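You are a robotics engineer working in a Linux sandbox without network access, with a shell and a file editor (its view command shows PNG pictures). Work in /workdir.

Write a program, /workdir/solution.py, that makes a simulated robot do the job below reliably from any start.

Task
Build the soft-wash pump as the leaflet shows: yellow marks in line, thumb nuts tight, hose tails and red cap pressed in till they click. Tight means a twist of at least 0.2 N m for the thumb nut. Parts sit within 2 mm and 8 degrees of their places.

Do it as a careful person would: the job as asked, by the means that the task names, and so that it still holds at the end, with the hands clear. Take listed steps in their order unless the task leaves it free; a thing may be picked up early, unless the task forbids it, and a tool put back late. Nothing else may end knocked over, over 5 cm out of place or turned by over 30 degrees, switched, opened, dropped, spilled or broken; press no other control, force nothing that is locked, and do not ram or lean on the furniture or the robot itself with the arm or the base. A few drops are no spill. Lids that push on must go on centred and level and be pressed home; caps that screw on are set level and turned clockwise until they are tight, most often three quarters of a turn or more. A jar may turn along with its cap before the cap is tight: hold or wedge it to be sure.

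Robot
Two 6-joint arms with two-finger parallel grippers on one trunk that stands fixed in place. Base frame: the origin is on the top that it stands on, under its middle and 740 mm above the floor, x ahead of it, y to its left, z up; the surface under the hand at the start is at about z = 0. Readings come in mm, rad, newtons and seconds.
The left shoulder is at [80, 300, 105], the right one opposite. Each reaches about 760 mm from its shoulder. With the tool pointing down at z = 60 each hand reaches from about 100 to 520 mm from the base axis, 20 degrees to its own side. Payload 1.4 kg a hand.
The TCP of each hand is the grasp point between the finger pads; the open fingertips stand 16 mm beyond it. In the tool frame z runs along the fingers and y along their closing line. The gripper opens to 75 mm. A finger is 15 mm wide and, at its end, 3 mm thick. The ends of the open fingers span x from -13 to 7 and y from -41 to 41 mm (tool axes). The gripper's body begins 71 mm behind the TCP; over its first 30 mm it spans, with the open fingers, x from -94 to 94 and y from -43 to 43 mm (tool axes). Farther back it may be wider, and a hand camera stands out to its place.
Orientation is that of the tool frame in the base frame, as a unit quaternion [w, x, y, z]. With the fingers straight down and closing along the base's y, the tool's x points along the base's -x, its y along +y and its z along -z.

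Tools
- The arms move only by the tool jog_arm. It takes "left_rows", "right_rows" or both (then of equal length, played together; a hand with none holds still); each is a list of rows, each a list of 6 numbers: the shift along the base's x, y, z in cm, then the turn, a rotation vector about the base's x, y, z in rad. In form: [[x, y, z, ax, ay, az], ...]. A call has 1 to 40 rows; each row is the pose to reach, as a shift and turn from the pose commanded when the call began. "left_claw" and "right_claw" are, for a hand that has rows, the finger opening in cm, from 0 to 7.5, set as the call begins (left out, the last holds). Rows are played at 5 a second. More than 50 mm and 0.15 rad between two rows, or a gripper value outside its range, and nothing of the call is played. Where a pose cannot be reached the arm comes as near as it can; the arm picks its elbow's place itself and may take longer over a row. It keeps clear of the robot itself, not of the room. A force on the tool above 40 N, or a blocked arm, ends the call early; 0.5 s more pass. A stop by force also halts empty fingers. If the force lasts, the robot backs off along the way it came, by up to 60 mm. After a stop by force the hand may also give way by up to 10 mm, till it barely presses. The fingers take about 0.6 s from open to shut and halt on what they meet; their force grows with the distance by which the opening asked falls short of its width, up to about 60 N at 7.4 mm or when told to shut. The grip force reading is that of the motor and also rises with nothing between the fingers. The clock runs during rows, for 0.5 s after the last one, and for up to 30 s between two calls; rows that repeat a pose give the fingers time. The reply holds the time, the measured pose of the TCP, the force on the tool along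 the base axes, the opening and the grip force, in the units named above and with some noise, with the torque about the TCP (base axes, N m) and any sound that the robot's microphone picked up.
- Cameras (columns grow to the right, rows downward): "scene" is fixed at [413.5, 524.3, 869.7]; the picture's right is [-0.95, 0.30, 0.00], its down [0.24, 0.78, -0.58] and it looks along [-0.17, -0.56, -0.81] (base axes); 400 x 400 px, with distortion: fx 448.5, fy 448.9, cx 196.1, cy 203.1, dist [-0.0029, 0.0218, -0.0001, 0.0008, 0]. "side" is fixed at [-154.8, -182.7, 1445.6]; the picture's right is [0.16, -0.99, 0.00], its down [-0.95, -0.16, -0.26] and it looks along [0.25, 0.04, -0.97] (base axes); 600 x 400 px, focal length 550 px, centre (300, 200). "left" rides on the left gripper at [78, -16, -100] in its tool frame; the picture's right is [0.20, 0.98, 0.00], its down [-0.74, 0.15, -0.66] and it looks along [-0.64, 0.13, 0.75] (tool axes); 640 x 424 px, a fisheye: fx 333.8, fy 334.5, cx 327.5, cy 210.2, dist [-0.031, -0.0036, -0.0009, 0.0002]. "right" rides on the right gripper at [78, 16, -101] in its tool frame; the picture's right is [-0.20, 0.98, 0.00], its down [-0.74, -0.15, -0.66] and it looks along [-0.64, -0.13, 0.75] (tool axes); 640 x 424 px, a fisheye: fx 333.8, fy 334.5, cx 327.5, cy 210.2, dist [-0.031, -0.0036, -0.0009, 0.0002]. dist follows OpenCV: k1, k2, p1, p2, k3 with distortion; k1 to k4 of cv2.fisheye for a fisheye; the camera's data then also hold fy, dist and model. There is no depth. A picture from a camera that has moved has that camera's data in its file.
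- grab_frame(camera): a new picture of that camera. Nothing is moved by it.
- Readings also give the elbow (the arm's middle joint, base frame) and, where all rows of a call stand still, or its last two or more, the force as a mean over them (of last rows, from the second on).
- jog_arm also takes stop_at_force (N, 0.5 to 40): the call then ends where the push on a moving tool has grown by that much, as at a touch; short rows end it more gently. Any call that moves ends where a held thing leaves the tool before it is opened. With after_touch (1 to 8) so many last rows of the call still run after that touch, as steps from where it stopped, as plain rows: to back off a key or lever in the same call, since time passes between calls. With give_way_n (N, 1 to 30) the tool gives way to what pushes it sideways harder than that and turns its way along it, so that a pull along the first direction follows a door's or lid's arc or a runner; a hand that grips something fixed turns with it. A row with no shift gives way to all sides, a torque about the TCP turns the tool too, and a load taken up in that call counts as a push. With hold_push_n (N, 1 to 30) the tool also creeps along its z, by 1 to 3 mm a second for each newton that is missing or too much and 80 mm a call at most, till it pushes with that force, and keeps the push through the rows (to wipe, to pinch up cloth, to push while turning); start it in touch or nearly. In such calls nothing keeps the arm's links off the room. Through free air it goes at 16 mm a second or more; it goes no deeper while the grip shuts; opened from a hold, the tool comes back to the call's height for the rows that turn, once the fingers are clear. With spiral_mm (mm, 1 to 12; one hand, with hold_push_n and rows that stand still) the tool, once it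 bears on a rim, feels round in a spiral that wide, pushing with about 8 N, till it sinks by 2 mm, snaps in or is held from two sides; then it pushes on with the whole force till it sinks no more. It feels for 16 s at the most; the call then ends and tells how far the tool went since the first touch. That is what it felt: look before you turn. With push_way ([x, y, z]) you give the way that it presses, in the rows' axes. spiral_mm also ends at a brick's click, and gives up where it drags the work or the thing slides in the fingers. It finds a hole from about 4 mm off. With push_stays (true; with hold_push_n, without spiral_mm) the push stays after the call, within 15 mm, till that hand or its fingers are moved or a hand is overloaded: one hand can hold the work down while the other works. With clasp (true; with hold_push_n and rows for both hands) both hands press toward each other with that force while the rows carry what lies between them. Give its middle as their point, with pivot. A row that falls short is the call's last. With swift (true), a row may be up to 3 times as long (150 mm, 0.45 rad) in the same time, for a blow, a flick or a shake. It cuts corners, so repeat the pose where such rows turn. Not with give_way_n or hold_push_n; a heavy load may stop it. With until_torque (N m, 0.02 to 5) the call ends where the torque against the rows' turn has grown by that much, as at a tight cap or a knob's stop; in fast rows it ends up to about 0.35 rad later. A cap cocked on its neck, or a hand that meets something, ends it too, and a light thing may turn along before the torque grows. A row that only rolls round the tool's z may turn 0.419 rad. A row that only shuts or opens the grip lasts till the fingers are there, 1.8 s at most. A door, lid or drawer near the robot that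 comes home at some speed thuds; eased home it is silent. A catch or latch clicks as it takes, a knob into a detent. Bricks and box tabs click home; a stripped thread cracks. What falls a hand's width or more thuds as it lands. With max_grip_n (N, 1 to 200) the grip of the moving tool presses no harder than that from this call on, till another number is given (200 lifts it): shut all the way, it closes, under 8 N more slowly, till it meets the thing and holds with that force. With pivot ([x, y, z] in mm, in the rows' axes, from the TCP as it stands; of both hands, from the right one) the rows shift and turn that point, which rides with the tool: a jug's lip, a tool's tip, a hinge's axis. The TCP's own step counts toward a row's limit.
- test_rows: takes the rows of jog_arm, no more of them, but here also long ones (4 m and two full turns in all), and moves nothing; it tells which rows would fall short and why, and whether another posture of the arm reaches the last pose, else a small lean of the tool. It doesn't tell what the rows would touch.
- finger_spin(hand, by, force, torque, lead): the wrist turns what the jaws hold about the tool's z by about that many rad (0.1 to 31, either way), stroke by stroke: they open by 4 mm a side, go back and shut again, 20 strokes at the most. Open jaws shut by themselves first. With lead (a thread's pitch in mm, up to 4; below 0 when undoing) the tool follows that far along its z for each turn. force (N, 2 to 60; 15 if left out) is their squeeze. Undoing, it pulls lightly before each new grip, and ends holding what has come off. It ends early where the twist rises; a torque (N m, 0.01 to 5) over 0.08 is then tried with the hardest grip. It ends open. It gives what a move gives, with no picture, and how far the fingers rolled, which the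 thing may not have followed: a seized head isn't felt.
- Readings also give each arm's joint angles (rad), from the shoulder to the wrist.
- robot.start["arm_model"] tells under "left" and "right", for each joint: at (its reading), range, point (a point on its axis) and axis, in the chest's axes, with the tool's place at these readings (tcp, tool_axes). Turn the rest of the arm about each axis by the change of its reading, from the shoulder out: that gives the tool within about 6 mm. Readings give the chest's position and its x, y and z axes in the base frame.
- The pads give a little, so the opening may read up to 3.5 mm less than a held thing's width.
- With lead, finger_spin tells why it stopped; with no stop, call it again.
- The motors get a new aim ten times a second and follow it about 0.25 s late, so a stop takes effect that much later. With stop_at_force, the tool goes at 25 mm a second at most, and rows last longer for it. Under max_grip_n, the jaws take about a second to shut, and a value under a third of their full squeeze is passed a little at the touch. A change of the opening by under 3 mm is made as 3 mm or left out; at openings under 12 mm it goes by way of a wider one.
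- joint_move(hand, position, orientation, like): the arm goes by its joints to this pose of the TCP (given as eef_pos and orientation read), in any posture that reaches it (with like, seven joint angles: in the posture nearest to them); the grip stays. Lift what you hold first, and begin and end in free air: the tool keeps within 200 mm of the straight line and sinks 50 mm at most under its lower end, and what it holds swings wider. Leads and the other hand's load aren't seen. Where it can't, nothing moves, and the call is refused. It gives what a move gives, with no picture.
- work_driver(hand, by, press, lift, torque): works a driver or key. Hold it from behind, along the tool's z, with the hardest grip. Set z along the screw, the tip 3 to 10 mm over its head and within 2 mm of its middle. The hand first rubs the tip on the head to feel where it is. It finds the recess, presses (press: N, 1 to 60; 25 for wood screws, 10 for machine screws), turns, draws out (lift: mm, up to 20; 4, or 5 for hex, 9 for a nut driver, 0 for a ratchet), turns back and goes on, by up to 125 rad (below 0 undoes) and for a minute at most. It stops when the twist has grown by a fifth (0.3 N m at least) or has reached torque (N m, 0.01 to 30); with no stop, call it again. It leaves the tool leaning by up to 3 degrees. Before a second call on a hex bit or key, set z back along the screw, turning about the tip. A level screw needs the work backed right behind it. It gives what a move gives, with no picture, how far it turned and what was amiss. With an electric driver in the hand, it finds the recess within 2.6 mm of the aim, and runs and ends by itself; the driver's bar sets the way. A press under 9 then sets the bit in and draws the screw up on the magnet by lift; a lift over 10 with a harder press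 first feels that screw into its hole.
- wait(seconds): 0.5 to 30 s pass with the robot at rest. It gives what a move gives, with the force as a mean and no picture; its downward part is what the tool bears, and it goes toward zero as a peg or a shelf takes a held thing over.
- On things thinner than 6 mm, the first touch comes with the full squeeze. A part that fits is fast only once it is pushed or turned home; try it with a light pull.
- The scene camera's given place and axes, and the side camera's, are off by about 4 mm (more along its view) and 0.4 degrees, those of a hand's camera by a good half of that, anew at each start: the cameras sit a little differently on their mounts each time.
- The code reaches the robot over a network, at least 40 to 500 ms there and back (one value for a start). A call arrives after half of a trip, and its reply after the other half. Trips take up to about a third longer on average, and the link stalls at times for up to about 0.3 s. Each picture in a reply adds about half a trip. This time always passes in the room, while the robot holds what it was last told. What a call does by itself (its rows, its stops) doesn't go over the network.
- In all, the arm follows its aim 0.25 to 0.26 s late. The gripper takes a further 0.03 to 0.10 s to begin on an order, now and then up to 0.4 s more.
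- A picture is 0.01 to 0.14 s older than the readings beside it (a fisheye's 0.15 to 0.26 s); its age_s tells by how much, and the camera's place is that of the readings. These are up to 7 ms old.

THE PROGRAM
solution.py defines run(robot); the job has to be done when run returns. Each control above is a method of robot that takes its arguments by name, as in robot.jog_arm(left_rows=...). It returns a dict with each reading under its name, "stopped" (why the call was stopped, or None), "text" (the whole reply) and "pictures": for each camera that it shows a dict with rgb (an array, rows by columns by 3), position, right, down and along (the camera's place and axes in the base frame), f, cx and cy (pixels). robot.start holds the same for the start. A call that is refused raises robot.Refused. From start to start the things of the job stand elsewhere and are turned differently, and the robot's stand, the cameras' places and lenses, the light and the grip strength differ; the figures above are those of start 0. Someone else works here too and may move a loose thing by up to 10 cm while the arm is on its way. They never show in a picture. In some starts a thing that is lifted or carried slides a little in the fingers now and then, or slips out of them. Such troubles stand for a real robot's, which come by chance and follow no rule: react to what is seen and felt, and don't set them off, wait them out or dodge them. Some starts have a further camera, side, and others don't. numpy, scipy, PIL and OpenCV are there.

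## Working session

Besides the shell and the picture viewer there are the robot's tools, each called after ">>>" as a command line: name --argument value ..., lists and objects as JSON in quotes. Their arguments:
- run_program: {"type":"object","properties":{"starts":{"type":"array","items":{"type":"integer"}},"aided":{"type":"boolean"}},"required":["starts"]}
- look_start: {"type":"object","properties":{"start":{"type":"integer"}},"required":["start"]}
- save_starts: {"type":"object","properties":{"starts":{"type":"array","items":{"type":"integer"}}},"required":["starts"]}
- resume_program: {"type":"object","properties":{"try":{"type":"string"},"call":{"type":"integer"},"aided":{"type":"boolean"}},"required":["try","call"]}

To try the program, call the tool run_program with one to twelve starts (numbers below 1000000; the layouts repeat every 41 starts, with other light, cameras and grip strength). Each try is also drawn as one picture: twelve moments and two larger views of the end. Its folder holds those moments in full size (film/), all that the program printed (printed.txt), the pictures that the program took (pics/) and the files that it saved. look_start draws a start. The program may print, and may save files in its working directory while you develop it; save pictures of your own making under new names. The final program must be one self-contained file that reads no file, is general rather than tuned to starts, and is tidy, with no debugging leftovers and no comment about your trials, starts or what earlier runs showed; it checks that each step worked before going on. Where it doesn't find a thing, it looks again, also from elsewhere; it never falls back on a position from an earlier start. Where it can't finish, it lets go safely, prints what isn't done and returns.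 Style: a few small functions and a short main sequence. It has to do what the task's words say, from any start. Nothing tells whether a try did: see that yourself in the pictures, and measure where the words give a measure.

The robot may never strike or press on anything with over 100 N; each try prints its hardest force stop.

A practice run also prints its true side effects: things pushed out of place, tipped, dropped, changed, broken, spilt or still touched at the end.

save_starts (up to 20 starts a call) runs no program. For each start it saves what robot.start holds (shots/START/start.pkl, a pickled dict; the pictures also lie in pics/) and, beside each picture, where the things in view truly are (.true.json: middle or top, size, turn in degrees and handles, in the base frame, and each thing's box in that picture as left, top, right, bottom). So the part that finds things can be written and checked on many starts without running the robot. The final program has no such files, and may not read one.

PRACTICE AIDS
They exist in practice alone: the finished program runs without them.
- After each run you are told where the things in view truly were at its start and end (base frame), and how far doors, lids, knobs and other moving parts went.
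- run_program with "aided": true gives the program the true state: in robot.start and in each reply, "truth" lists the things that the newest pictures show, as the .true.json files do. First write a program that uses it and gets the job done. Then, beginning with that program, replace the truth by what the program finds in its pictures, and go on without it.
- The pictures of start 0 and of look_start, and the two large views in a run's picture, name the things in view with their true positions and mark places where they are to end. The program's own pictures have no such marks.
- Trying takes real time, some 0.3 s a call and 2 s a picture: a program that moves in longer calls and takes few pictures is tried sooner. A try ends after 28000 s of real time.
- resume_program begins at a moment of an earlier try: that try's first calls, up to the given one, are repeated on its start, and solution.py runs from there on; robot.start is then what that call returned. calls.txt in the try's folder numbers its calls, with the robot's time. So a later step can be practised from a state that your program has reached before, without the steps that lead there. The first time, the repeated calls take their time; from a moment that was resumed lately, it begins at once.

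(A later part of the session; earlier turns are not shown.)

```bash
cd /workdir && cat src/d_chain.py src/e_arm.py src/f_scene.py
```

```text
# ---------------------------------------------------------------- kinematics

def spins(axis, angles):
    """Turns about the x, y or z axis (0, 1, 2), one for each angle."""
    out = np.zeros(np.shape(angles) + (3, 3))
    i, j = (axis + 1) % 3, (axis + 2) % 3
    out[..., axis, axis] = 1
    out[..., i, i] = out[..., j, j] = np.cos(angles)
    out[..., j, i] = np.sin(angles)
    out[..., i, j] = -out[..., j, i]
    return out


class Chain:
    """The six joints of an arm. All angles are zero with the arm straight up, and count about z, y, y, y, x, z."""

    AXES = (2, 1, 1, 1, 0, 2)

    def __init__(self, model, chest):
        used = [0, 1, 3, 4, 5, 6]
        at, ranges, points, axes = (np.array(model[key], float)[used] for key in ("at", "range", "point", "axis"))
        zero = np.array([0, 0, 0, 0, np.pi / 2, 0])
        moved, joints, signs = np.eye(4), [], []
        for k in range(6):
            joints.append(apply(moved, points[k]) + chest)
            signs.append(np.sign((moved[:3, :3] @ axes[k])[self.AXES[k]]))
            moved = moved @ turned(np.eye(4), unit(axes[k]) * (zero[k] - at[k]), points[k])
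        self.limits = np.sort((ranges - zero[:, None]) * np.array(signs)[:, None], axis=1)
        self.base = joints[0] * (1, 1, 0)
        wrist = np.array([joints[5][0], self.base[1], joints[4][2]])
        path = [self.base, *joints[1:4], wrist, wrist, apply(moved, model["tcp"]) + chest]
        self.links = np.diff(path, axis=0) * (1, 0, 1)

    def joints(self, angles):
        """The turn of the tool, and the places of the base, shoulder, elbow, wrist (three) and tool."""
        angles = np.asarray(angles)
        turn, places = np.eye(3), [np.broadcast_to(self.base, angles.shape[:-1] + (3,))]
        for k, axis in enumerate(self.AXES):
            turn = turn @ spins(axis, angles[..., k])
            places.append(places[-1] + turn @ self.links[k])
        return turn, np.stack(places, -2)

    def forward(self, angles):
        turn, places = self.joints(angles)
        out = np.zeros(turn.shape[:-2] + (4, 4))
        out[..., :3, :3], out[..., :3, 3], out[..., 3, 3] = turn, places[..., -1, :], 1
        return out

    def inverse(self, frames):
        """The angles for tool poses; out of reach, the elbow's lies beyond its limit."""
        wrist = frames[..., :3, 3] - frames[..., :3, :3] @ self.links[5] - self.base
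        swing = np.arctan2(wrist[..., 1], wrist[..., 0])
        local = spins(2, -swing) @ frames[..., :3, :3]
        pitch = np.arctan2(local[..., 0, 2], local[..., 2, 2]) % (2 * np.pi)
        side = -np.arcsin(np.clip(local[..., 1, 2], -1, 1))
        roll = np.arctan2(local[..., 1, 0], local[..., 1, 1])
        out = np.hypot(wrist[..., 0], wrist[..., 1]) - self.links[0, 0] - self.links[3, 2] * np.sin(pitch)
        rise = wrist[..., 2] - self.links[0, 2] - self.links[3, 2] * np.cos(pitch)
        upper, fore = np.linalg.norm(self.links[1:3], axis=1)
        bend = np.arccos(np.clip((out ** 2 + rise ** 2 - upper ** 2 - fore ** 2) / (2 * upper * fore), -1, 1))
        shoulder = np.arctan2(out, rise) - np.arctan2(fore * np.sin(bend), upper + fore * np.cos(bend))
        elbow = np.where(bend > 0, bend - np.arctan2(self.links[2, 0], self.links[2, 2]), -1.0)
        return np.stack([swing, shoulder, elbow, pitch - shoulder - elbow, side, roll], -1)

    def room(self, angles):
        """How far the joint that is nearest to a limit is from it; a straight elbow counts as a limit."""
        low = np.maximum(self.limits[:, 0], [-9, -9, 0.45, -9, -9, -9])
        return np.minimum(angles - low, self.limits[:, 1] - angles).min(-1)



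# ---------------------------------------------------------------- the arms

FINGER = np.array([(16, -3, 2), (-10, -32, 7), (-45, -88, 21), (-54, -100, 24), (-68, -100, 24)], float)
FINGER_EDGE = 7.0


def finger_balls():
    """Balls (x, y, z, radius) that fill a finger, whose sections are (z, least x, thickness)."""
    balls = []
    for z in (14.5, 11, 7, 2, -4, -12, -22, -33, -45, -57):
        least, thick = (np.interp(-z, -FINGER[:, 0], FINGER[:, k]) for k in (1, 2))
        radius = max(1.5, thick / 2)
        balls += [(x, radius, z, radius) for x in np.linspace(least + radius, FINGER_EDGE - radius, 3 if z > 5 else 5)]
    for z in np.arange(-14, -68, -6.5):
        least, thick = (np.interp(-z, -FINGER[:, 0], FINGER[:, k]) for k in (1, 2))
        balls += [(FINGER_EDGE - 2, 2, z, 2), (FINGER_EDGE - 2, thick - 2, z, 2), (least + 2, 2, z, 2)]
    return np.array(balls)


def finger_blocks():
    blocks = []
    for (front, least, thin), (back, wide, thick) in zip(FINGER[:2], FINGER[1:]):
        blocks.append(Block((wide, 0, back), (FINGER_EDGE, thick, front),
                            ((back - front, 0, least - wide), (least, 0, front)),
                            ((0, front - back, thick - thin), (0, thin, front))))
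    return blocks


FINGER_BALLS, FINGER_BLOCKS = finger_balls(), finger_blocks()
BODY_BALLS = np.array([(x, y, -76, 12) for x in np.linspace(-88, -3, 6) for y in (-34, -12, 12, 34)]
                      + [(-44, 0, z, 32) for z in (-105, -135)] + [(-86, 0, -90, 18)]
                      + [(x, 0, -112, 16) for x in (5, 30, 55)], float)


class Arm:
    """An arm's moves and readings, and the errors between these readings and the room."""

    # joint zeros, camera shift and turn, sag of joints 2 to 5, shift and turn of the arm's foot
    SPREAD = np.r_[[0.04] * 6, [2.5] * 3, [0.005] * 3, [0.008] * 4, 8, 8, 3, 0.015, 0.015, 0.003]
    USUAL = np.r_[np.zeros(12), 0.004, 0.008, 0.003, 0.01, np.zeros(6)]
    SHAKE = np.array([0.8, 1.0, -1.0, 1.0, 1.0, 1.0])

    def __init__(self, robot, name):
        self.robot, self.name = robot, name
        self.side = 1 if name == "left" else -1
        self.chain = Chain(robot.start["arm_model"][name], np.array(robot.start["chest position"]))
        self.errors = self.USUAL
        self.take(robot.start)
        self.aim = self.angles
        self.mount = inv(self.chain.forward(self.angles)) @ Shot(robot.start["pictures"][name]).read
        self.held = self.home = self.mat_colour = None

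    def take(self, reply):
        turn = Rotation.from_quat(np.roll(reply[self.name + "_orientation"], -1)).as_matrix()
        self.angles = self.chain.inverse(pose(turn, reply[self.name + "_eef_pos"]))
        self.gap = reply[self.name + "_finger_gap"]
        self.force = np.array(reply[self.name + "_wrist_force"])
        self.reply = reply

    def slack(self, angles, errors):
        """How far the joints truly are from their readings: their zeros, and their sag under the arm's weight."""
        turn, places = self.chain.joints(angles)
        hand = places[..., 4, :] + 60 * turn[..., 2]
        pitch = spins(2, angles[..., 0])
        side = pitch @ spins(1, angles[..., 1:4].sum(-1))

        def lever(joint, weight, axis=pitch[..., 1]):
            return (np.cross(weight - places[..., joint, :], -UP) * axis).sum(-1)

        elbow, wrist = places[..., 2, :], places[..., 3, :]
        levers = [(lever(1, hand) + 0.8 * lever(1, wrist) + 0.8 * lever(1, elbow)) / 400,
                  (lever(2, hand) + 0.8 * lever(2, wrist)) / 300, lever(3, hand) / 130, lever(4, hand, side[..., 0]) / 60]
        out = np.zeros(angles.shape) + errors[:6]
        out[..., 1:5] += np.stack(levers, -1) * errors[12:16]
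        return out

    def foot(self, errors):
        return turned(pose(None, errors[16:19]), errors[19:22], self.chain.base)

    def tool(self, angles=None, errors=None):
        """Where the tool truly is at these readings."""
        angles = self.angles if angles is None else angles
        errors = self.errors if errors is None else errors
        return self.foot(errors) @ self.chain.forward(angles + self.slack(angles, errors))

    def lens(self, errors=None):
        return twisted(self.mount, (self.errors if errors is None else errors)[6:12])

    def solve(self, frames):
        """The readings at which the tool truly has these poses."""
        angles = self.chain.inverse(inv(self.foot(self.errors)) @ frames)
        return angles - self.slack(angles, self.errors)

    def play(self, path, **options):
        """Plays joint angles as rows; tells whether all of them were played."""
        for first in range(0, len(path), 40):
            part = np.array(path[first:first + 40])
            start = self.chain.forward(self.aim)
            rows = [(between(start, frame) * (0.1, 0.1, 0.1, 1, 1, 1)).tolist() for frame in self.chain.forward(part)]
            self.take(self.robot.jog_arm(**{self.name + "_rows": rows}, **options))
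            if self.reply["stopped"] or "out of reach" in self.reply["text"] or "the measured one" in self.reply["text"]:
                self.aim = self.angles
                return False
            self.aim = part[-1]
        return True

    def stretch(self, start, end, pace=1.0):
        """Joint angles from start to end, in steps that one row may take."""
        frames = self.chain.forward(np.linspace(start, end, 9))
        steps = np.abs([between(a, b) for a, b in zip(frames, frames[1:])])
        size = max(np.linalg.norm(steps[:, :3], axis=1).max() / 42, np.linalg.norm(steps[:, 3:], axis=1).max() / 0.135)
        return np.linspace(start, end, int(8 * size / pace) + 2)[1:]

    def sweep(self, *stops, pace=1.0):
        stops = (self.aim,) + stops
        rows = []
        for start, end in zip(stops, stops[1:]):
            steps = self.stretch(start, end, pace)
            before = steps[-2] if len(steps) > 1 else start
            rows += [0.6 * start + 0.4 * steps[0], *steps[:-1], 0.35 * before + 0.65 * end, end]
        return self.play(rows + [stops[-1]])

    def tremor(self, sizes):
        """Small swings of all joints, to and fro from row to row."""
        return np.outer(np.asarray(sizes) * (-1) ** np.arange(len(sizes)), self.SHAKE)

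    def settle(self, size=0.02, count=10):
        """Shakes the joints free of their friction, less and less, so that they come to rest on their aim."""
        done = self.play(self.aim + self.tremor(np.r_[np.linspace(size, 0, count + 1), 0]))
        miss = self.angles - self.aim
        self.aim = self.aim + miss * np.interp(np.abs(miss), (0.002, 0.008), (0.5, 1))
        return done

    def glide(self, frame, step=8.0, shake=0.008, **options):
        """Moves the tool straight to the pose, with a tremor that keeps the joints from sticking."""
        start = self.tool(self.aim)
        twist = between(start, frame)
        count = int(max(np.linalg.norm(twist[:3]) / step, np.linalg.norm(twist[3:]) / 0.08)) + 2
        path = self.solve(np.array([twisted(start, twist * share) for share in np.linspace(0, 1, count + 1)[1:]]))
        return self.play([*(path + self.tremor([shake] * count)), path[-1]], **options)

    def grip(self, gap, rows=4, **options):
        self.play([self.aim] * rows, **{self.name + "_claw": float(np.clip(gap, 0, 75)) / 10}, **options)

    def shot(self):
        shot = Shot(self.robot.grab_frame(camera=self.name)["pictures"][self.name])
        shot.arm, shot.angles, shot.gap = self, self.angles, self.gap
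        shot.frame = self.lens()
        shot.masked = self.own_outline(shot)
        return shot.placed()

    def own_outline(self, shot):
        """The pixels that the hand covers, in a shot whose frame is given in the tool's axes."""
        blocks = [[(x, y, z) for x in (9, -100) for y in (-46, 0, 46) for z in (-65, -110)]]
        for side, sections in itertools.product((-1, 1), zip(FINGER, FINGER[1:])):
            blocks.append([(x, side * (self.gap / 2 + y), z) for z, least, thick in sections
                           for x in (least, FINGER_EDGE) for y in (0, thick)])
        mask = np.zeros(shot.masked.shape, np.uint8)
        for block in blocks:
            cv2.fillConvexPoly(mask, cv2.convexHull(shot.project(block).round().astype(np.int32)), 1)
        return cv2.dilate(mask, np.ones((7, 7))) > 0

    def fingers(self, gap):
        """The fingers as bodies in the tool's axes."""
        return [(block, pose(np.diag([1, side, 1]), (0, side * gap / 2, 0))) for side in (-1, 1) for block in FINGER_BLOCKS]

    def load(self):
        return None if self.held is None else self.held.shape.balls(self.held.frame)

    def balls(self, angles, gap, load=None):
        """The middles of balls that fill the hand and the arm at these readings, and their radii."""
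        fingers = FINGER_BALLS + (0, gap / 2, 0, 0)
        hand = np.vstack([fingers, fingers * (1, -1, 1, 1), BODY_BALLS, (88, -18 * self.side, -108, 21)])
        hand = hand if load is None else np.vstack([load, hand])
        turn, places = self.chain.joints(angles + self.slack(angles, self.errors))
        middles = places[..., 6:, :] + hand[:, :3] @ np.swapaxes(turn, -1, -2)
        links = np.r_[np.eye(7)[3:5], np.linspace(np.eye(7)[2], np.eye(7)[3], 5)[:-1]] @ places
        return apply(self.foot(self.errors), np.concatenate([middles, links], -2)), np.r_[hand[:, 3], 48, 46, [40] * 4]


# ---------------------------------------------------------------- the bench

# What is fixed to the bench, measured from the point of its top that lies under the motor.
FLANGE, RACK_TOP, FAR = 102.0, 15.0, 2000.0
MAT = Block((-400, -600, -FAR), (370, 600, FAR))
RACK = Block((-72, -314, -FAR), (80, -114, RACK_TOP))
STAND = Block((-61, -61, -FAR), (61, 61, 9))
POST = Block((-42, -42, -FAR), (42, 42, FLANGE - 10))
WALLS = [Block((-FAR, -FAR, -FAR), (FAR, -610, FAR)), Block((375, -FAR, -FAR), (FAR, FAR, FAR)),
         Block((-FAR, 680, -FAR), (FAR, FAR, 320))]
# The leaflet, from the middle of its lower edge, and the room in which it stands.
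LEAFLET = Block((0, -210, -FAR), (195, 210, 272), ((-0.906, 0, 0.423), (0, 0, 0)))
LEAFLET_ROOM = Block((120, -300, -FAR), (FAR, 300, 290), ((-0.906, 0, 0.423), (120, 0, 0)))
# The robot's own mast, and the foot of an arm.
MAST = Shape(stack((FAR, 52)))
ARM_POST = Shape(stack((130, 48)))
ARM_PLATE = Block((-38, -102, -FAR), (38, 102, 6))


class Thing:
    def __init__(self, kind, frame):
        self.kind, self.frame, self.shape = kind, frame, SHAPES[kind]
        self.body = [(self.shape, np.eye(4))]
        self.sightings = []

    @property
    def middle(self):
        return apply(self.frame, UP * self.shape.height / 2)


class Scene:
    """What is known of the bench: the motor, the parts that are built on it and those that lie about."""

    def __init__(self, robot):
        self.robot = robot
        self.arms = [Arm(robot, name) for name in HANDS]
        self.motor = self.leaflet = None
        self.built = [(SHAPES["motor"], np.eye(4))]
        self.loose = []
        self.landmarks = []
        self.dice = np.random.default_rng(1)

    def other(self, arm):
        return self.arms[arm is self.arms[0]]

    def ground(self):
        return standing(self.motor.frame[:3, 3] * (1, 1, 0), heading(self.motor.frame[:3, 0]))

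    def pump(self):
        return [(shape, self.motor.frame @ at) for shape, at in self.built]

    def trays(self):
        """The low, flat furniture that parts can lie on."""
        return [(RACK, self.ground())] + [(ARM_PLATE, pose(None, arm.chain.base)) for arm in self.arms]

    def uprights(self):
        robot = [(MAST, np.eye(4))] + [(ARM_POST, pose(None, arm.chain.base)) for arm in self.arms]
        leaflet = (LEAFLET_ROOM, self.ground()) if self.leaflet is None else (LEAFLET, self.ground() @ self.leaflet)
        return [(block, self.ground()) for block in (POST, *WALLS)] + robot + [leaflet]

    def furniture(self):
        return self.trays() + self.uprights() + [(STAND, self.ground())]

    def level(self, place):
        """The height of the bench, or of the tray that lies there."""
        over = [block.offsets[2] for block, frame in self.trays() if block.distance(apply(inv(frame), place * (1, 1, 0))) < 0]
        return max(over, default=0.0)

    def bodies(self, skip=None):
        return self.pump() + [(thing.shape, thing.frame) for thing in self.loose if thing is not skip]

    def gaps(self, points, radii, bodies, enough=40.0, floor=True):
        """How far each ball is from the bench, its furniture and the bodies."""
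        flat, radii = points.reshape(-1, 3), np.broadcast_to(radii, points.shape[:-1]).ravel()
        least = np.minimum(flat[:, 2] if floor else FAR, radii + enough)
        low, high = flat.min(0), flat.max(0)
        for shape, frame in self.furniture() + bodies:
            near = slice(None)
            if isinstance(shape, Shape) and shape is not MAST:
                size = np.hypot(shape.radius, shape.height) + enough
                if np.linalg.norm(frame[:3, 3] - frame[:3, 3].clip(low, high)) > size + radii.max():
                    continue
                near = ((flat - frame[:3, 3]) ** 2).sum(1) < (size + radii) ** 2
            least[near] = np.minimum(least[near], shape.distance(apply(inv(frame), flat[near])))
        return (least - radii).reshape(points.shape[:-1])

    def clearance(self, arm, angles, gap, bodies=None, load=None, parked=False):
        """For each posture, how far the arm and its load (balls in the tool's axes) keep from everything."""
        points, radii = arm.balls(angles, gap, load)
        radii = radii + np.where(radii > 13, 6, 0)
        least = self.gaps(points, radii, self.bodies() if bodies is None else bodies).min(-1)
        big = radii > 13
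        points, radii = points[:, big], radii[big]
        other = self.other(arm)
        centres, sizes = other.balls(other.home if parked else other.aim, other.gap)
        near = (sizes > 7) & (np.linalg.norm(centres - centres.clip(points.min((0, 1)), points.max((0, 1))), axis=1) < 160)
        for centre, size in zip(centres[near], sizes[near]):
            least = np.minimum(least, (np.linalg.norm(points - centre, axis=-1) - radii).min(-1) - size - 25)
        places = arm.chain.joints(angles)[1]
        for share in np.linspace(0, 0.8, 5):
            upper = places[:, 1:2] + share * (places[:, 2:3] - places[:, 1:2])
            least = np.minimum(least, (np.linalg.norm(points - upper, axis=-1) - radii)[:, :-6].min(-1) - 45)
        return least

    def in_sight(self, eye, points, bodies=()):
        return ~hidden(eye, points, self.furniture() + list(bodies))


def hidden(eye, points, bodies, skin=0.0):
    out = np.zeros(len(points), bool)
    for shape, frame in bodies:
        out |= shape.hides(apply(inv(frame), eye), apply(inv(frame), points), skin)
    return out
```

```bash
cd /workdir && cat src/g_moves.py src/h_calibration.py src/i_colour.py src/j_identify.py src/k_seats.py src/k_survey.py
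```

```text
# ---------------------------------------------------------------- moving about

TUCKED = np.array([0.0, -0.1, 1.3, 1.4, 0.0, 0.0])


class Trouble(Exception):
    """A step that did not work."""


def way_is_free(scene, arm, stops):
    """Whether the arm keeps well clear on its way, and no nearer at the ends than it has to."""
    path = np.vstack([stops[0]] + [arm.stretch(a, b, 0.45) for a, b in zip(stops, stops[1:])])
    clear = scene.clearance(arm, path, arm.gap, load=arm.load())
    run = np.r_[0, np.cumsum(np.linalg.norm(np.diff(arm.tool(path)[:, :3, 3], axis=0), axis=1))]
    wanted = np.minimum(clear[0] + 0.1 * run, clear[-1] + 0.1 * (run[-1] - run)) - 4
    return (clear >= np.minimum(wanted, 20)).all()


def route(scene, arm, goal):
    """Stops on a free way to the goal: straight, or drawn in toward the tucked posture."""
    start = arm.aim
    for attempt in range(60):
        drawn = [end + min(1.0, 0.25 * attempt) * scene.dice.uniform(0.5, 1) * (TUCKED - end) * (0, 1, 1, 1, 0.5, 0)
                 + scene.dice.normal(0, min(0.3, 0.02 * max(0, attempt - 4)), 6) for end in (start, goal)]
        stops = [start, *(np.clip(q, *(arm.chain.limits + (0.08, -0.08)).T) for q in drawn if attempt), goal]
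        if way_is_free(scene, arm, stops):
            return stops[1:]
    return None


def travel(scene, arm, goal):
    for _ in range(3):
        stops = route(scene, arm, goal)
        if stops is not None and arm.sweep(*stops):
            return
    raise Trouble(f"the {arm.name} arm found no free way")


def park(scene, arm):
    """Tucks the arm in and swings it as far out of the way as the room allows."""
    if arm.home is None:
        postures = TUCKED + np.outer(np.linspace(0.8, 0, 5) * arm.side, np.eye(6)[0])
        arm.home = postures[np.argmax(scene.clearance(arm, postures, 75).clip(None, 25))]
    if np.abs(arm.home - arm.aim).max() > 0.1:
        travel(scene, arm, arm.home)


def take_turn(scene, arm):
    park(scene, scene.other(arm))


def view_postures(scene, arm, target, distance, rise=(0.7, 1.4), count=5000):
    """Free postures from which the hand's camera has the target in the clear part of its picture."""
    draw = scene.dice.uniform
    ray = spins(2, draw(-np.pi, np.pi, count)) @ spins(1, np.pi / 2 + draw(*rise, count))
    aside = spins(0, draw(-0.44, -0.3, count)) @ spins(1, draw(-0.3, 0.3, count))
    frames = np.tile(np.eye(4), (count, 1, 1))
    frames[:, :3, :3] = ray @ spins(2, draw(-np.pi, np.pi, count)) @ aside
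    frames[:, :3, 3] = target - ray[:, :, 2] * draw(*distance, (count, 1))
    angles = arm.solve(frames @ inv(arm.lens()))
    angles = angles[arm.chain.room(angles) > 0.1][:150]
    if len(angles):
        angles = angles[scene.clearance(arm, angles, arm.gap, load=arm.load()) > 20]
    return angles


def look(scene, arm):
    shot = arm.shot()
    shot.others = scene.other(arm).angles
    return shot


def look_from(scene, arm, angles):
    travel(scene, arm, angles)
    arm.settle(0.015, 6)
    return look(scene, arm)


# ---------------------------------------------------------------- finding the motor, and the arms' errors

class Sighting:
    """A thing's pose in a camera's axes, with weights for its errors."""

    def __init__(self, shot, fit):
        self.arm, self.angles = shot.arm, shot.angles
        self.seen = inv(shot.frame) @ fit.frame
        doubt = np.linalg.inv(fit.information + np.diag([1e-4] * 3 + [1.0] * 3)) + np.diag([0.36] * 3 + [2e-5] * 3)
        self.weights = np.linalg.cholesky(np.linalg.inv(doubt)).T


def calibrate(scene):
    """Fits both arms' errors, and where the landmarks stand on the level bench, to all sightings."""
    marks, size = scene.landmarks, len(Arm.SPREAD)
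    frames = np.array([mark.frame for mark in marks])
    groups = []
    for arm in scene.arms:
        mine = [(k, s) for k, mark in enumerate(marks) for s in mark.sightings if s.arm is arm]
        groups.append([np.array(column) for column in zip(*[(k, s.angles, s.seen, s.weights) for k, s in mine])])

    def placed(values):
        moves, out = values[2 * size:].reshape(-1, 3), frames.copy()
        out[:, :2, 3] += moves[:, :2]
        out[:, :3, :3] = spins(2, moves[:, 2]) @ frames[:, :3, :3]
        return out

    def misses(values):
        where, out = placed(values), [(values - usual) / spread]
        for arm, errors, group in zip(scene.arms, values[:2 * size].reshape(2, -1), groups):
            if group:
                index, angles, seen, weights = group
                found = arm.tool(angles, errors) @ arm.lens(errors) @ seen
                turn = rotvec(found[:, :3, :3] @ where[index, :3, :3].transpose(0, 2, 1))
                miss = (weights @ np.c_[found[:, :3, 3] - where[index, :3, 3], turn][..., None])[..., 0]
                out.append((miss / (1 + (miss ** 2).sum(1, keepdims=True) / 16) ** 0.25).ravel())
        return np.concatenate(out)

    spread = np.r_[Arm.SPREAD, Arm.SPREAD, np.tile([100, 100, 0.5], len(marks))]
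    usual = np.r_[Arm.USUAL, Arm.USUAL, np.zeros(3 * len(marks))]
    start = np.r_[scene.arms[0].errors, scene.arms[1].errors, np.zeros(3 * len(marks))]
    best = least_squares(misses, start, x_scale=spread, max_nfev=8, ftol=1e-4).x
    for arm, errors in zip(scene.arms, best[:2 * size].reshape(2, -1)):
        arm.errors = errors
    for mark, frame in zip(marks, placed(best)):
        mark.frame = frame


def spot_pump(scene, shot, frame, reach):
    """The pump's pose in one picture, if it is near the frame."""
    found, _ = search_edges(shot, scene.built, frame, reach, slack=5)
    fit = fit_edges([shot], scene.built, found, [10, 10, 10, 0.1, 0.1, 0.1], (8, 8, 6, 4, 3, 2, 2))
    return fit if fit.share > 0.62 and fit.count > 250 else None


def find_motor(scene):
    """Looks along the middle of the bench, with both arms kept on their inner sides."""
    for arm in scene.arms:
        arm.grip(0, rows=1)
        arm.sweep(TUCKED)
    for shoulder, arm in itertools.product((-0.1, 0.1, -0.3), scene.arms):
        for swing in (0.1, -0.25, -0.6):
            arm.sweep(np.array([swing * arm.side, shoulder, 1.4 - shoulder, 1.4, 0.6 * arm.side, -1.8 * arm.side]))
            shot = arm.shot()
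            guesses = [standing((360, y, FLANGE)) for y in range(-300, 301, 60)]
            fits = [spot_pump(scene, shot, guess, 45) for guess in guesses if shot.shows(shot.project(guess[:3, 3]))[0]]
            fit = max(filter(None, fits), key=lambda fit: fit.share, default=None)
            if fit and fit.share > 0.72:
                scene.motor = Thing("motor", standing((*fit.frame[:2, 3], FLANGE), heading(fit.frame[:3, 0])))
                scene.motor.sightings.append(Sighting(shot, fit))
                scene.landmarks.append(scene.motor)
                return calibrate(scene)
        arm.sweep(TUCKED)
    raise Trouble("the motor was not found")


def learn_errors(scene, arm, wanted=9):
    """Looks at the motor from postures that differ as much as they can."""
    take_turn(scene, arm)
    used = []
    for _ in range(2 * wanted):
        near = 330 if len(used) < 2 else 230
        postures = view_postures(scene, arm, scene.motor.middle, (near, near + 100), (0.5, 1.3))
        if len(used) == wanted or not len(postures):
            break
        apart = np.linalg.norm((postures[:, None] - np.array(used or [arm.aim])) * (1, 1, 1, 1, 1, 0.5), axis=2).min(1)
        shot = look_from(scene, arm, postures[apart.argmax() if used else apart.argmin()])
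        fit = spot_pump(scene, shot, scene.motor.frame, 45 if len(used) < 3 else 15)
        if fit:
            used.append(shot.angles)
            scene.motor.sightings.append(Sighting(shot, fit))
            calibrate(scene)
    if len(used) < 4:
        raise Trouble(f"the {arm.name} camera did not see the motor well")


# ---------------------------------------------------------------- hues

# Logarithms of red to green and of blue to green, less those of the mat.
TINTS = [("mat", 0, 0), ("mat", -0.05, -0.05), ("grey", 0.22, 0.2), ("grey", 0.24, 0.08), ("green", -0.36, -0.28),
         ("blue", -0.12, 0.5), ("brass", 0.3, -0.26), ("brass", 0.15, -0.38), ("orange", 0.8, -0.42), ("red", 0.72, 0.1)]
HUES = {name: k for k, name in enumerate(dict.fromkeys(name for name, _, _ in TINTS))}
UNKNOWN = -1


def read_hues(scene, shot):
    """Gives each pixel its hue. Pixels on the furniture or on the robot get none, but for parts in front of them."""
    rows, columns = shot.masked.shape
    pixels = np.stack(np.meshgrid(np.arange(1.5, columns, 4), np.arange(1.5, rows, 4)), -1)
    eye, flat = shot.frame[:3, 3], pixels.reshape(-1, 2)
    ground, rays = shot.on_level(flat, 0), shot.rays(flat)

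    def spread(mask):
        return cv2.resize(mask.reshape(pixels.shape[:2]).astype(np.float32), (columns, rows)) > 0.3

    blind = hidden(eye, ground, scene.uprights() + scene.pump(), -4) | (MAT.distance(apply(inv(scene.ground()), ground)) > 0)
    for arm in scene.arms:
        centres, radii = arm.balls(shot.angles if arm is shot.arm else shot.others, 75)
        keep = slice(-4, None) if arm is shot.arm else radii > 7
        away = centres[keep] - eye
        blind |= (rays @ away.T > np.sqrt(np.maximum((away ** 2).sum(1) - (radii[keep] + 5) ** 2, 0))).any(1)
    blind = spread(blind) | shot.masked
    blind[np.hypot(*(np.moveaxis(np.mgrid[:rows, :columns][::-1], 0, -1) - shot.centre).T).T > 0.97 * shot.focal[0]] = True
    stand = spread(hidden(eye, ground, [(STAND, scene.ground())], -4))
    trays = [spread(hidden(eye, ground, [tray], -4)) for tray in scene.trays()]
    logs = np.log(shot.rgb + 4)
    mat = ~(blind | stand | np.any(trays, 0))
    if mat.sum() > 8000:
        shot.arm.mat_colour = np.median(logs[mat][::7], 0)
    logs -= shot.arm.mat_colour
    red, blue = logs[..., 0] - logs[..., 1], logs[..., 2] - logs[..., 1]
    nearest = np.argmin([(red - a) ** 2 + (blue - b) ** 2 for _, a, b in TINTS], 0)
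    hues = np.array([HUES[name] for name, _, _ in TINTS])[nearest]
    shot.light, shot.tints = logs.mean(2), hues.copy()
    for tray in trays:
        grey = tray & (hues == HUES["grey"]) & ~blind
        if grey.any():
            hues[grey & (shot.light < np.median(shot.light[grey]) + 0.25)] = UNKNOWN
    hues[blind | (stand & np.isin(hues, (HUES["grey"], HUES["blue"])))] = UNKNOWN
    shot.hues = hues


class TopView:
    """The share of each hue over a square of the bench, as the shots show it."""

    CELL = 3.0

    def __init__(self, shots, middle, reach, height=12.0, tints=False):
        steps = np.arange(-reach, reach + 1, self.CELL)
        self.places = np.stack(np.meshgrid(steps + middle[0], steps + middle[1], [height], indexing="ij"), -1)[:, :, 0]
        self.votes = np.zeros((len(HUES),) + self.places.shape[:2], np.float32)
        flat = self.places.reshape(-1, 3)
        for shot in shots:
            pixels = shot.project(flat).reshape(self.places.shape[:2] + (2,)).astype(np.float32)
            labels = (shot.tints if tints else shot.hues).astype(np.float32)
            labels[shot.masked] = UNKNOWN
            hues = cv2.remap(labels, pixels, None, cv2.INTER_NEAREST, borderValue=UNKNOWN)
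            away = shot.frame[:3, 3] - self.places
            weight = np.clip((unit(away)[..., 2] - 0.42) * 4, 0, 1) * (np.linalg.norm(away, axis=2) < 640)
            self.votes += (hues == np.arange(len(HUES))[:, None, None]) * weight
        self.seen = self.votes.sum(0)

    def share(self, hue, outer, inner=-1.0):
        """The share of the hue on a ring about each cell."""
        steps = np.arange(-int(outer / self.CELL), int(outer / self.CELL) + 1) * self.CELL
        radius = np.hypot(*np.meshgrid(steps, steps))
        band = ((radius <= outer) & (radius > inner)).astype(np.float32)
        part, whole = (cv2.filter2D(cells, -1, band / band.sum()) for cells in (self.votes[HUES[hue]], self.seen))
        return part / np.maximum(whole, 0.5)

    def near(self, place, radius):
        return np.linalg.norm(self.places[..., :2] - place[:2], axis=2) < radius

    def peak(self, scores):
        best = np.unravel_index(scores.argmax(), scores.shape)
        return self.places[best], scores[best]


def find_leaflet(scene, shots):
    """Fits the leaflet's lower edge to where the mat ends, then its outline to the pictures."""
    view = TopView(shots, apply(scene.ground(), (200, 0, 0)), 360, height=0.0, tints=True)
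    mat = cv2.blur(np.minimum(view.votes[HUES["mat"]] / np.maximum(0.4 * view.seen, 0.3), 1), (3, 3))
    along, back = np.linspace(-200, 200, 21), np.linspace(6, 40, 5)
    inner = np.array([(7, y, 0) for y in along] + [(x, y, 0) for x in back for y in (-203, 203)])
    outer = np.array([(-7, y, 0) for y in along] + [(x, y, 0) for x in back for y in (-217, 217)])

    def score(frames):
        cells = [(np.einsum("nij,kj->nki", frames[:, :2, :3], points) + frames[:, None, :2, 3] - view.places[0, 0, :2])
                 / view.CELL for points in (outer, inner)]
        return np.subtract(*(cv2.remap(mat, c[..., ::-1].astype(np.float32), None, cv2.INTER_LINEAR).mean(1) for c in cells))

    shifts = np.array([standing((x, y, 0)) for x in range(100, 230, 3) for y in range(-99, 100, 3)])
    frames = [shifts @ standing((0, 0, 0), yaw) for yaw in np.arange(-0.12, 0.121, 0.01)]
    scores = np.array([score(scene.ground() @ some) for some in frames])
    best = np.unravel_index(scores.argmax(), scores.shape)
    scene.leaflet = frames[best[0]][best[1]] if scores[best] > 0.4 else None
    return scores[best]


# ---------------------------------------------------------------- telling the parts and their poses

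RESTING = [6, 6, 1.5, 0.02, 0.02, 0.3]
ALONE = np.eye(4)


def silhouette(shot, shape, frame):
    """The corner and the mask of the patch of a picture that the body covers."""
    circle = np.array([polar(1, a) for a in np.linspace(0, 2 * np.pi, 16, endpoint=False)])
    rims = np.array([[(x, y, z) + r * circle for z in (low, high)] for x, y, low, high, r in shape.solids])
    pixels = shot.project(apply(frame, rims.reshape(-1, 3))).reshape(len(rims), -1, 2)
    corner = np.floor(pixels.min((0, 1))).astype(int) - 3
    mask = np.zeros(np.ceil(pixels.max((0, 1)) - corner + 4).astype(int)[::-1], np.uint8)
    for points in pixels:
        cv2.fillConvexPoly(mask, cv2.convexHull(((points - corner) * 8).round().astype(np.int32)), 1, shift=3)
    return corner, mask


def patch(image, corner, size, outside=0):
    return cv2.warpAffine(image, np.c_[np.eye(2), -corner], tuple(int(n) for n in size), flags=cv2.INTER_NEAREST,
                          borderValue=outside)


def evidence(shot, hue):
    """For each pixel: 1 for the hue, -1 for another, 0 where nothing is known."""
    return np.where(shot.hues == HUES[hue], 1, np.where(shot.hues == UNKNOWN, 0, -1)).astype(np.float32)


def slide_over(shots, proofs, shape, frame, reach):
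    """The frame shifted over the bench to where the body covers most of its hue, and that area."""
    steps = np.arange(-reach, reach + 0.1, 1.5)
    shifts = np.stack(np.meshgrid(steps, steps, [0.0]), -1)[:, :, 0]
    middle, total = apply(frame, UP * shape.height / 2), 0
    for shot, proof in zip(shots, proofs):
        corner, mask = silhouette(shot, shape, frame)
        moves = (shot.project(middle + shifts.reshape(-1, 3)) - shot.project(middle)).reshape(shifts.shape[:2] + (2,))
        pad = int(np.abs(moves).max()) + 2
        areas = cv2.matchTemplate(patch(proof, corner - pad, np.array(mask.shape[::-1]) + 2 * pad), mask.astype(np.float32),
                                  cv2.TM_CCORR)
        pixel = np.linalg.norm(middle - shot.frame[:3, 3]) / shot.focal[0]
        total = total + cv2.remap(cv2.dilate(areas, np.ones((3, 3))) + areas, (moves + pad).astype(np.float32), None,
                                  cv2.INTER_LINEAR) * pixel ** 2 / 2
    return shifted(frame, shifts[np.unravel_index(total.argmax(), total.shape)]), total.max() / len(shots)


def fill(shot, kind, frame):
    """The share of the body's known pixels that have its hue."""
    corner, mask = silhouette(shot, SHAPES[kind], frame)
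    inside = patch(evidence(shot, KINDS[kind].hue), corner, mask.shape[::-1])[mask > 0]
    return (inside > 0).sum() / max((inside != 0).sum(), 0.3 * len(inside))


def fit_resting(shots, kind, frame, others=()):
    """Fits the body in each shot alone, as their poses differ a little; gives the fits and their mean frame."""
    bodies = [(SHAPES[kind], ALONE)]
    fits = []
    for shot in shots:
        start = search_edges(shot, bodies, frame, 5, others, 1)[0]
        fits.append(fit_edges([shot], bodies, start, RESTING, (4, 3, 2, 2), others, frame))
    weights = np.array([(fit.share ** 2 * fit.count + 1e-6) / np.linalg.norm(frame[:3, 3] - shot.frame[:3, 3]) ** 2
                        for shot, fit in zip(shots, fits)])
    step = np.average([between(frame, fit.frame) for fit in fits], 0, weights)
    return fits, twisted(frame, step * (1, 1, 0, 0, 0, 1))


def best_shots(shots, place, count=3):
    good = [shot for shot in shots if shot.shows(shot.project(place + np.r_[np.eye(3), -np.eye(3)] * 6)).all()
            and shot.hues[tuple(shot.project(place)[0, ::-1].round().astype(int))] != UNKNOWN]
    return sorted(good, key=lambda shot: np.linalg.norm(shot.frame[:3, 3] - place))[:count]


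def rest_poses(scene, kind, place):
    shape, level = SHAPES[kind], scene.level(place)
    for tilt in KINDS[kind].rests:
        for yaw in np.arange(0, 2 * np.pi, np.pi / 8 if 0 < tilt < FLIPPED else 7):
            yield shape.resting(tilt, yaw, np.r_[place[:2], level])
    if level == RACK_TOP and len(shape.solids) > 1:
        yield shape.resting(0, 0, np.r_[place[:2], level - min(shape.solids[0, 3], 12)])


def identify_small(scene, shots, hue, place, others):
    """The small part of this hue at the place, in the pose that explains the shots best."""
    shots = best_shots(shots, place)
    if not shots:
        return None
    proofs, found = [evidence(shot, hue) for shot in shots], []
    for kind in (kind for kind in KINDS if KINDS[kind].hue == hue and kind not in PLATES):
        slid = [slide_over(shots, proofs, SHAPES[kind], frame, 15) for frame in rest_poses(scene, kind, place)]
        tried = []
        for frame, area in sorted(slid, key=lambda pair: -pair[1]):
            if sum(abs(frame[2, 2] - other[2, 2]) < 0.05 for other in tried) < 3:
                tried.append(frame)
                fits, frame = fit_resting(shots, kind, frame, others)
                thing = Thing(kind, frame)
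                thing.fits = list(zip(shots, fits))
                thing.share = np.mean([fit.share for fit in fits])
                thing.fill = np.mean([fill(shot, kind, fit.frame) for shot, fit in thing.fits])
                thing.area = area
                thing.miss = np.mean([np.linalg.norm(apply(fit.frame, UP * thing.shape.height / 2) - thing.middle) for fit in fits])
                found.append(thing)
    return found


# ---------------------------------------------------------------- the leaflet's steps

# A part's place in the motor's axes, how far above it the part meets the hole or pin that guides it,
# and from how far above it the part may slide home by itself.
Seat = namedtuple("Seat", "kind frame lead slide", defaults=(1.0,))
STEPS = [
    Seat("bearing", standing((0, 0, 0)), 12.5, 5),
    Seat("housing", standing((0, 0, 0)), STUD_TOP, 5),
    Seat("diaphragm", standing((0, 0, 20)), STUD_TOP - 20),
    *[Seat("piston", standing(polar(25, (k + 0.5) * THIRD, 20)), 6) for k in (0, 2, 1)],
    Seat("plate", standing((0, 0, 26)), STUD_TOP - 26),
    *[Seat("inlet", standing(polar(25, (k + 0.5) * THIRD, 40)), 6) for k in (0, 2, 1)],
    Seat("outlet", standing((0, 0, 50)), 6),
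    Seat("cover", standing((0, 0, 46)), STUD_TOP - 46),
    *[Seat("nut", standing(polar(STUD_CIRCLE, k * THIRD, 66)), STUD_TOP - 66) for k in range(3)],
    Seat("cap", standing((0, 0, 82)), 8),
    *[Seat("tail", standing(polar(37, side * THIRD / 2, 66.5)), 10) for side in (-1, 1)],
]


def turns_of(kind):
    """The turns about its own axis that leave a part the same."""
    return AROUND[:1] if kind == "cover" else AROUND[::SIDES // 3] if kind in PLATES else AROUND


def release_frames(scene, seat):
    return scene.motor.frame @ shifted(seat.frame, UP * seat.slide) @ turns_of(seat.kind)


def rise_over(seat):
    """How far above where it is let go a part is clear of the pump."""
    return max(seat.lead, STUD_TOP - seat.frame[2, 3]) - seat.slide + 9


# ---------------------------------------------------------------- finding the parts

def survey(scene, arm, spots, times=2, most=7):
    """Pictures from high up that together show each of the spots so many times."""
    take_turn(scene, arm)
    arm.grip(0, rows=1)
    draw, count = scene.dice.uniform, 400
    flip = scene.dice.choice((-1, 1), count)
    postures = np.c_[draw(-1, 1.7, count) * arm.side, draw(-0.3, 0.5, count), draw(1.1, 1.8, count),
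                     draw(1.2, 1.42, count), flip * draw(0.3, 0.9, count), -flip * draw(1.2, 1.9, count)]
    postures = postures[scene.clearance(arm, postures, 0) > 30]
    lens, covers = arm.shot(), []
    for lens.frame in arm.tool(postures) @ arm.lens():
        away = lens.frame[:3, 3] - spots
        near = (np.linalg.norm(away, axis=1) < 540) & (unit(away)[:, 2] > 0.6)
        covers.append(near & lens.shows(lens.project(spots)) & scene.in_sight(lens.frame[:3, 3], spots, scene.pump()))
    covers, needed, chosen = np.array(covers), np.full(len(spots), float(times)), []
    while len(chosen) < most:
        gain = covers @ needed.clip(0) ** 2 * [all(np.abs(q - postures[k]).max() > 0.25 for k in chosen) for q in postures]
        if gain.max() < 1:
            break
        chosen.append(gain.argmax())
        needed -= covers[chosen[-1]]
    return [look_from(scene, arm, q) for q in sorted(postures[chosen], key=lambda q: (q[5] > 0, q[0] * q[5]))]


def spots_of(scene, arm):
    """Points on the mat that this arm is the nearer one to, and reaches."""
    spots = np.array([(x, y, 12.0) for x in range(0, 680, 45) for y in range(-760, 761, 45)])
    keep = (spots[:, 1] * arm.side > -30) & (np.linalg.norm(spots - arm.chain.base, axis=1) < 640)
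    keep &= MAT.distance(apply(inv(scene.ground()), spots)) < -60
    return spots[keep & (scene.gaps(spots + 6 * UP, 0.0, []) > 0)]
```

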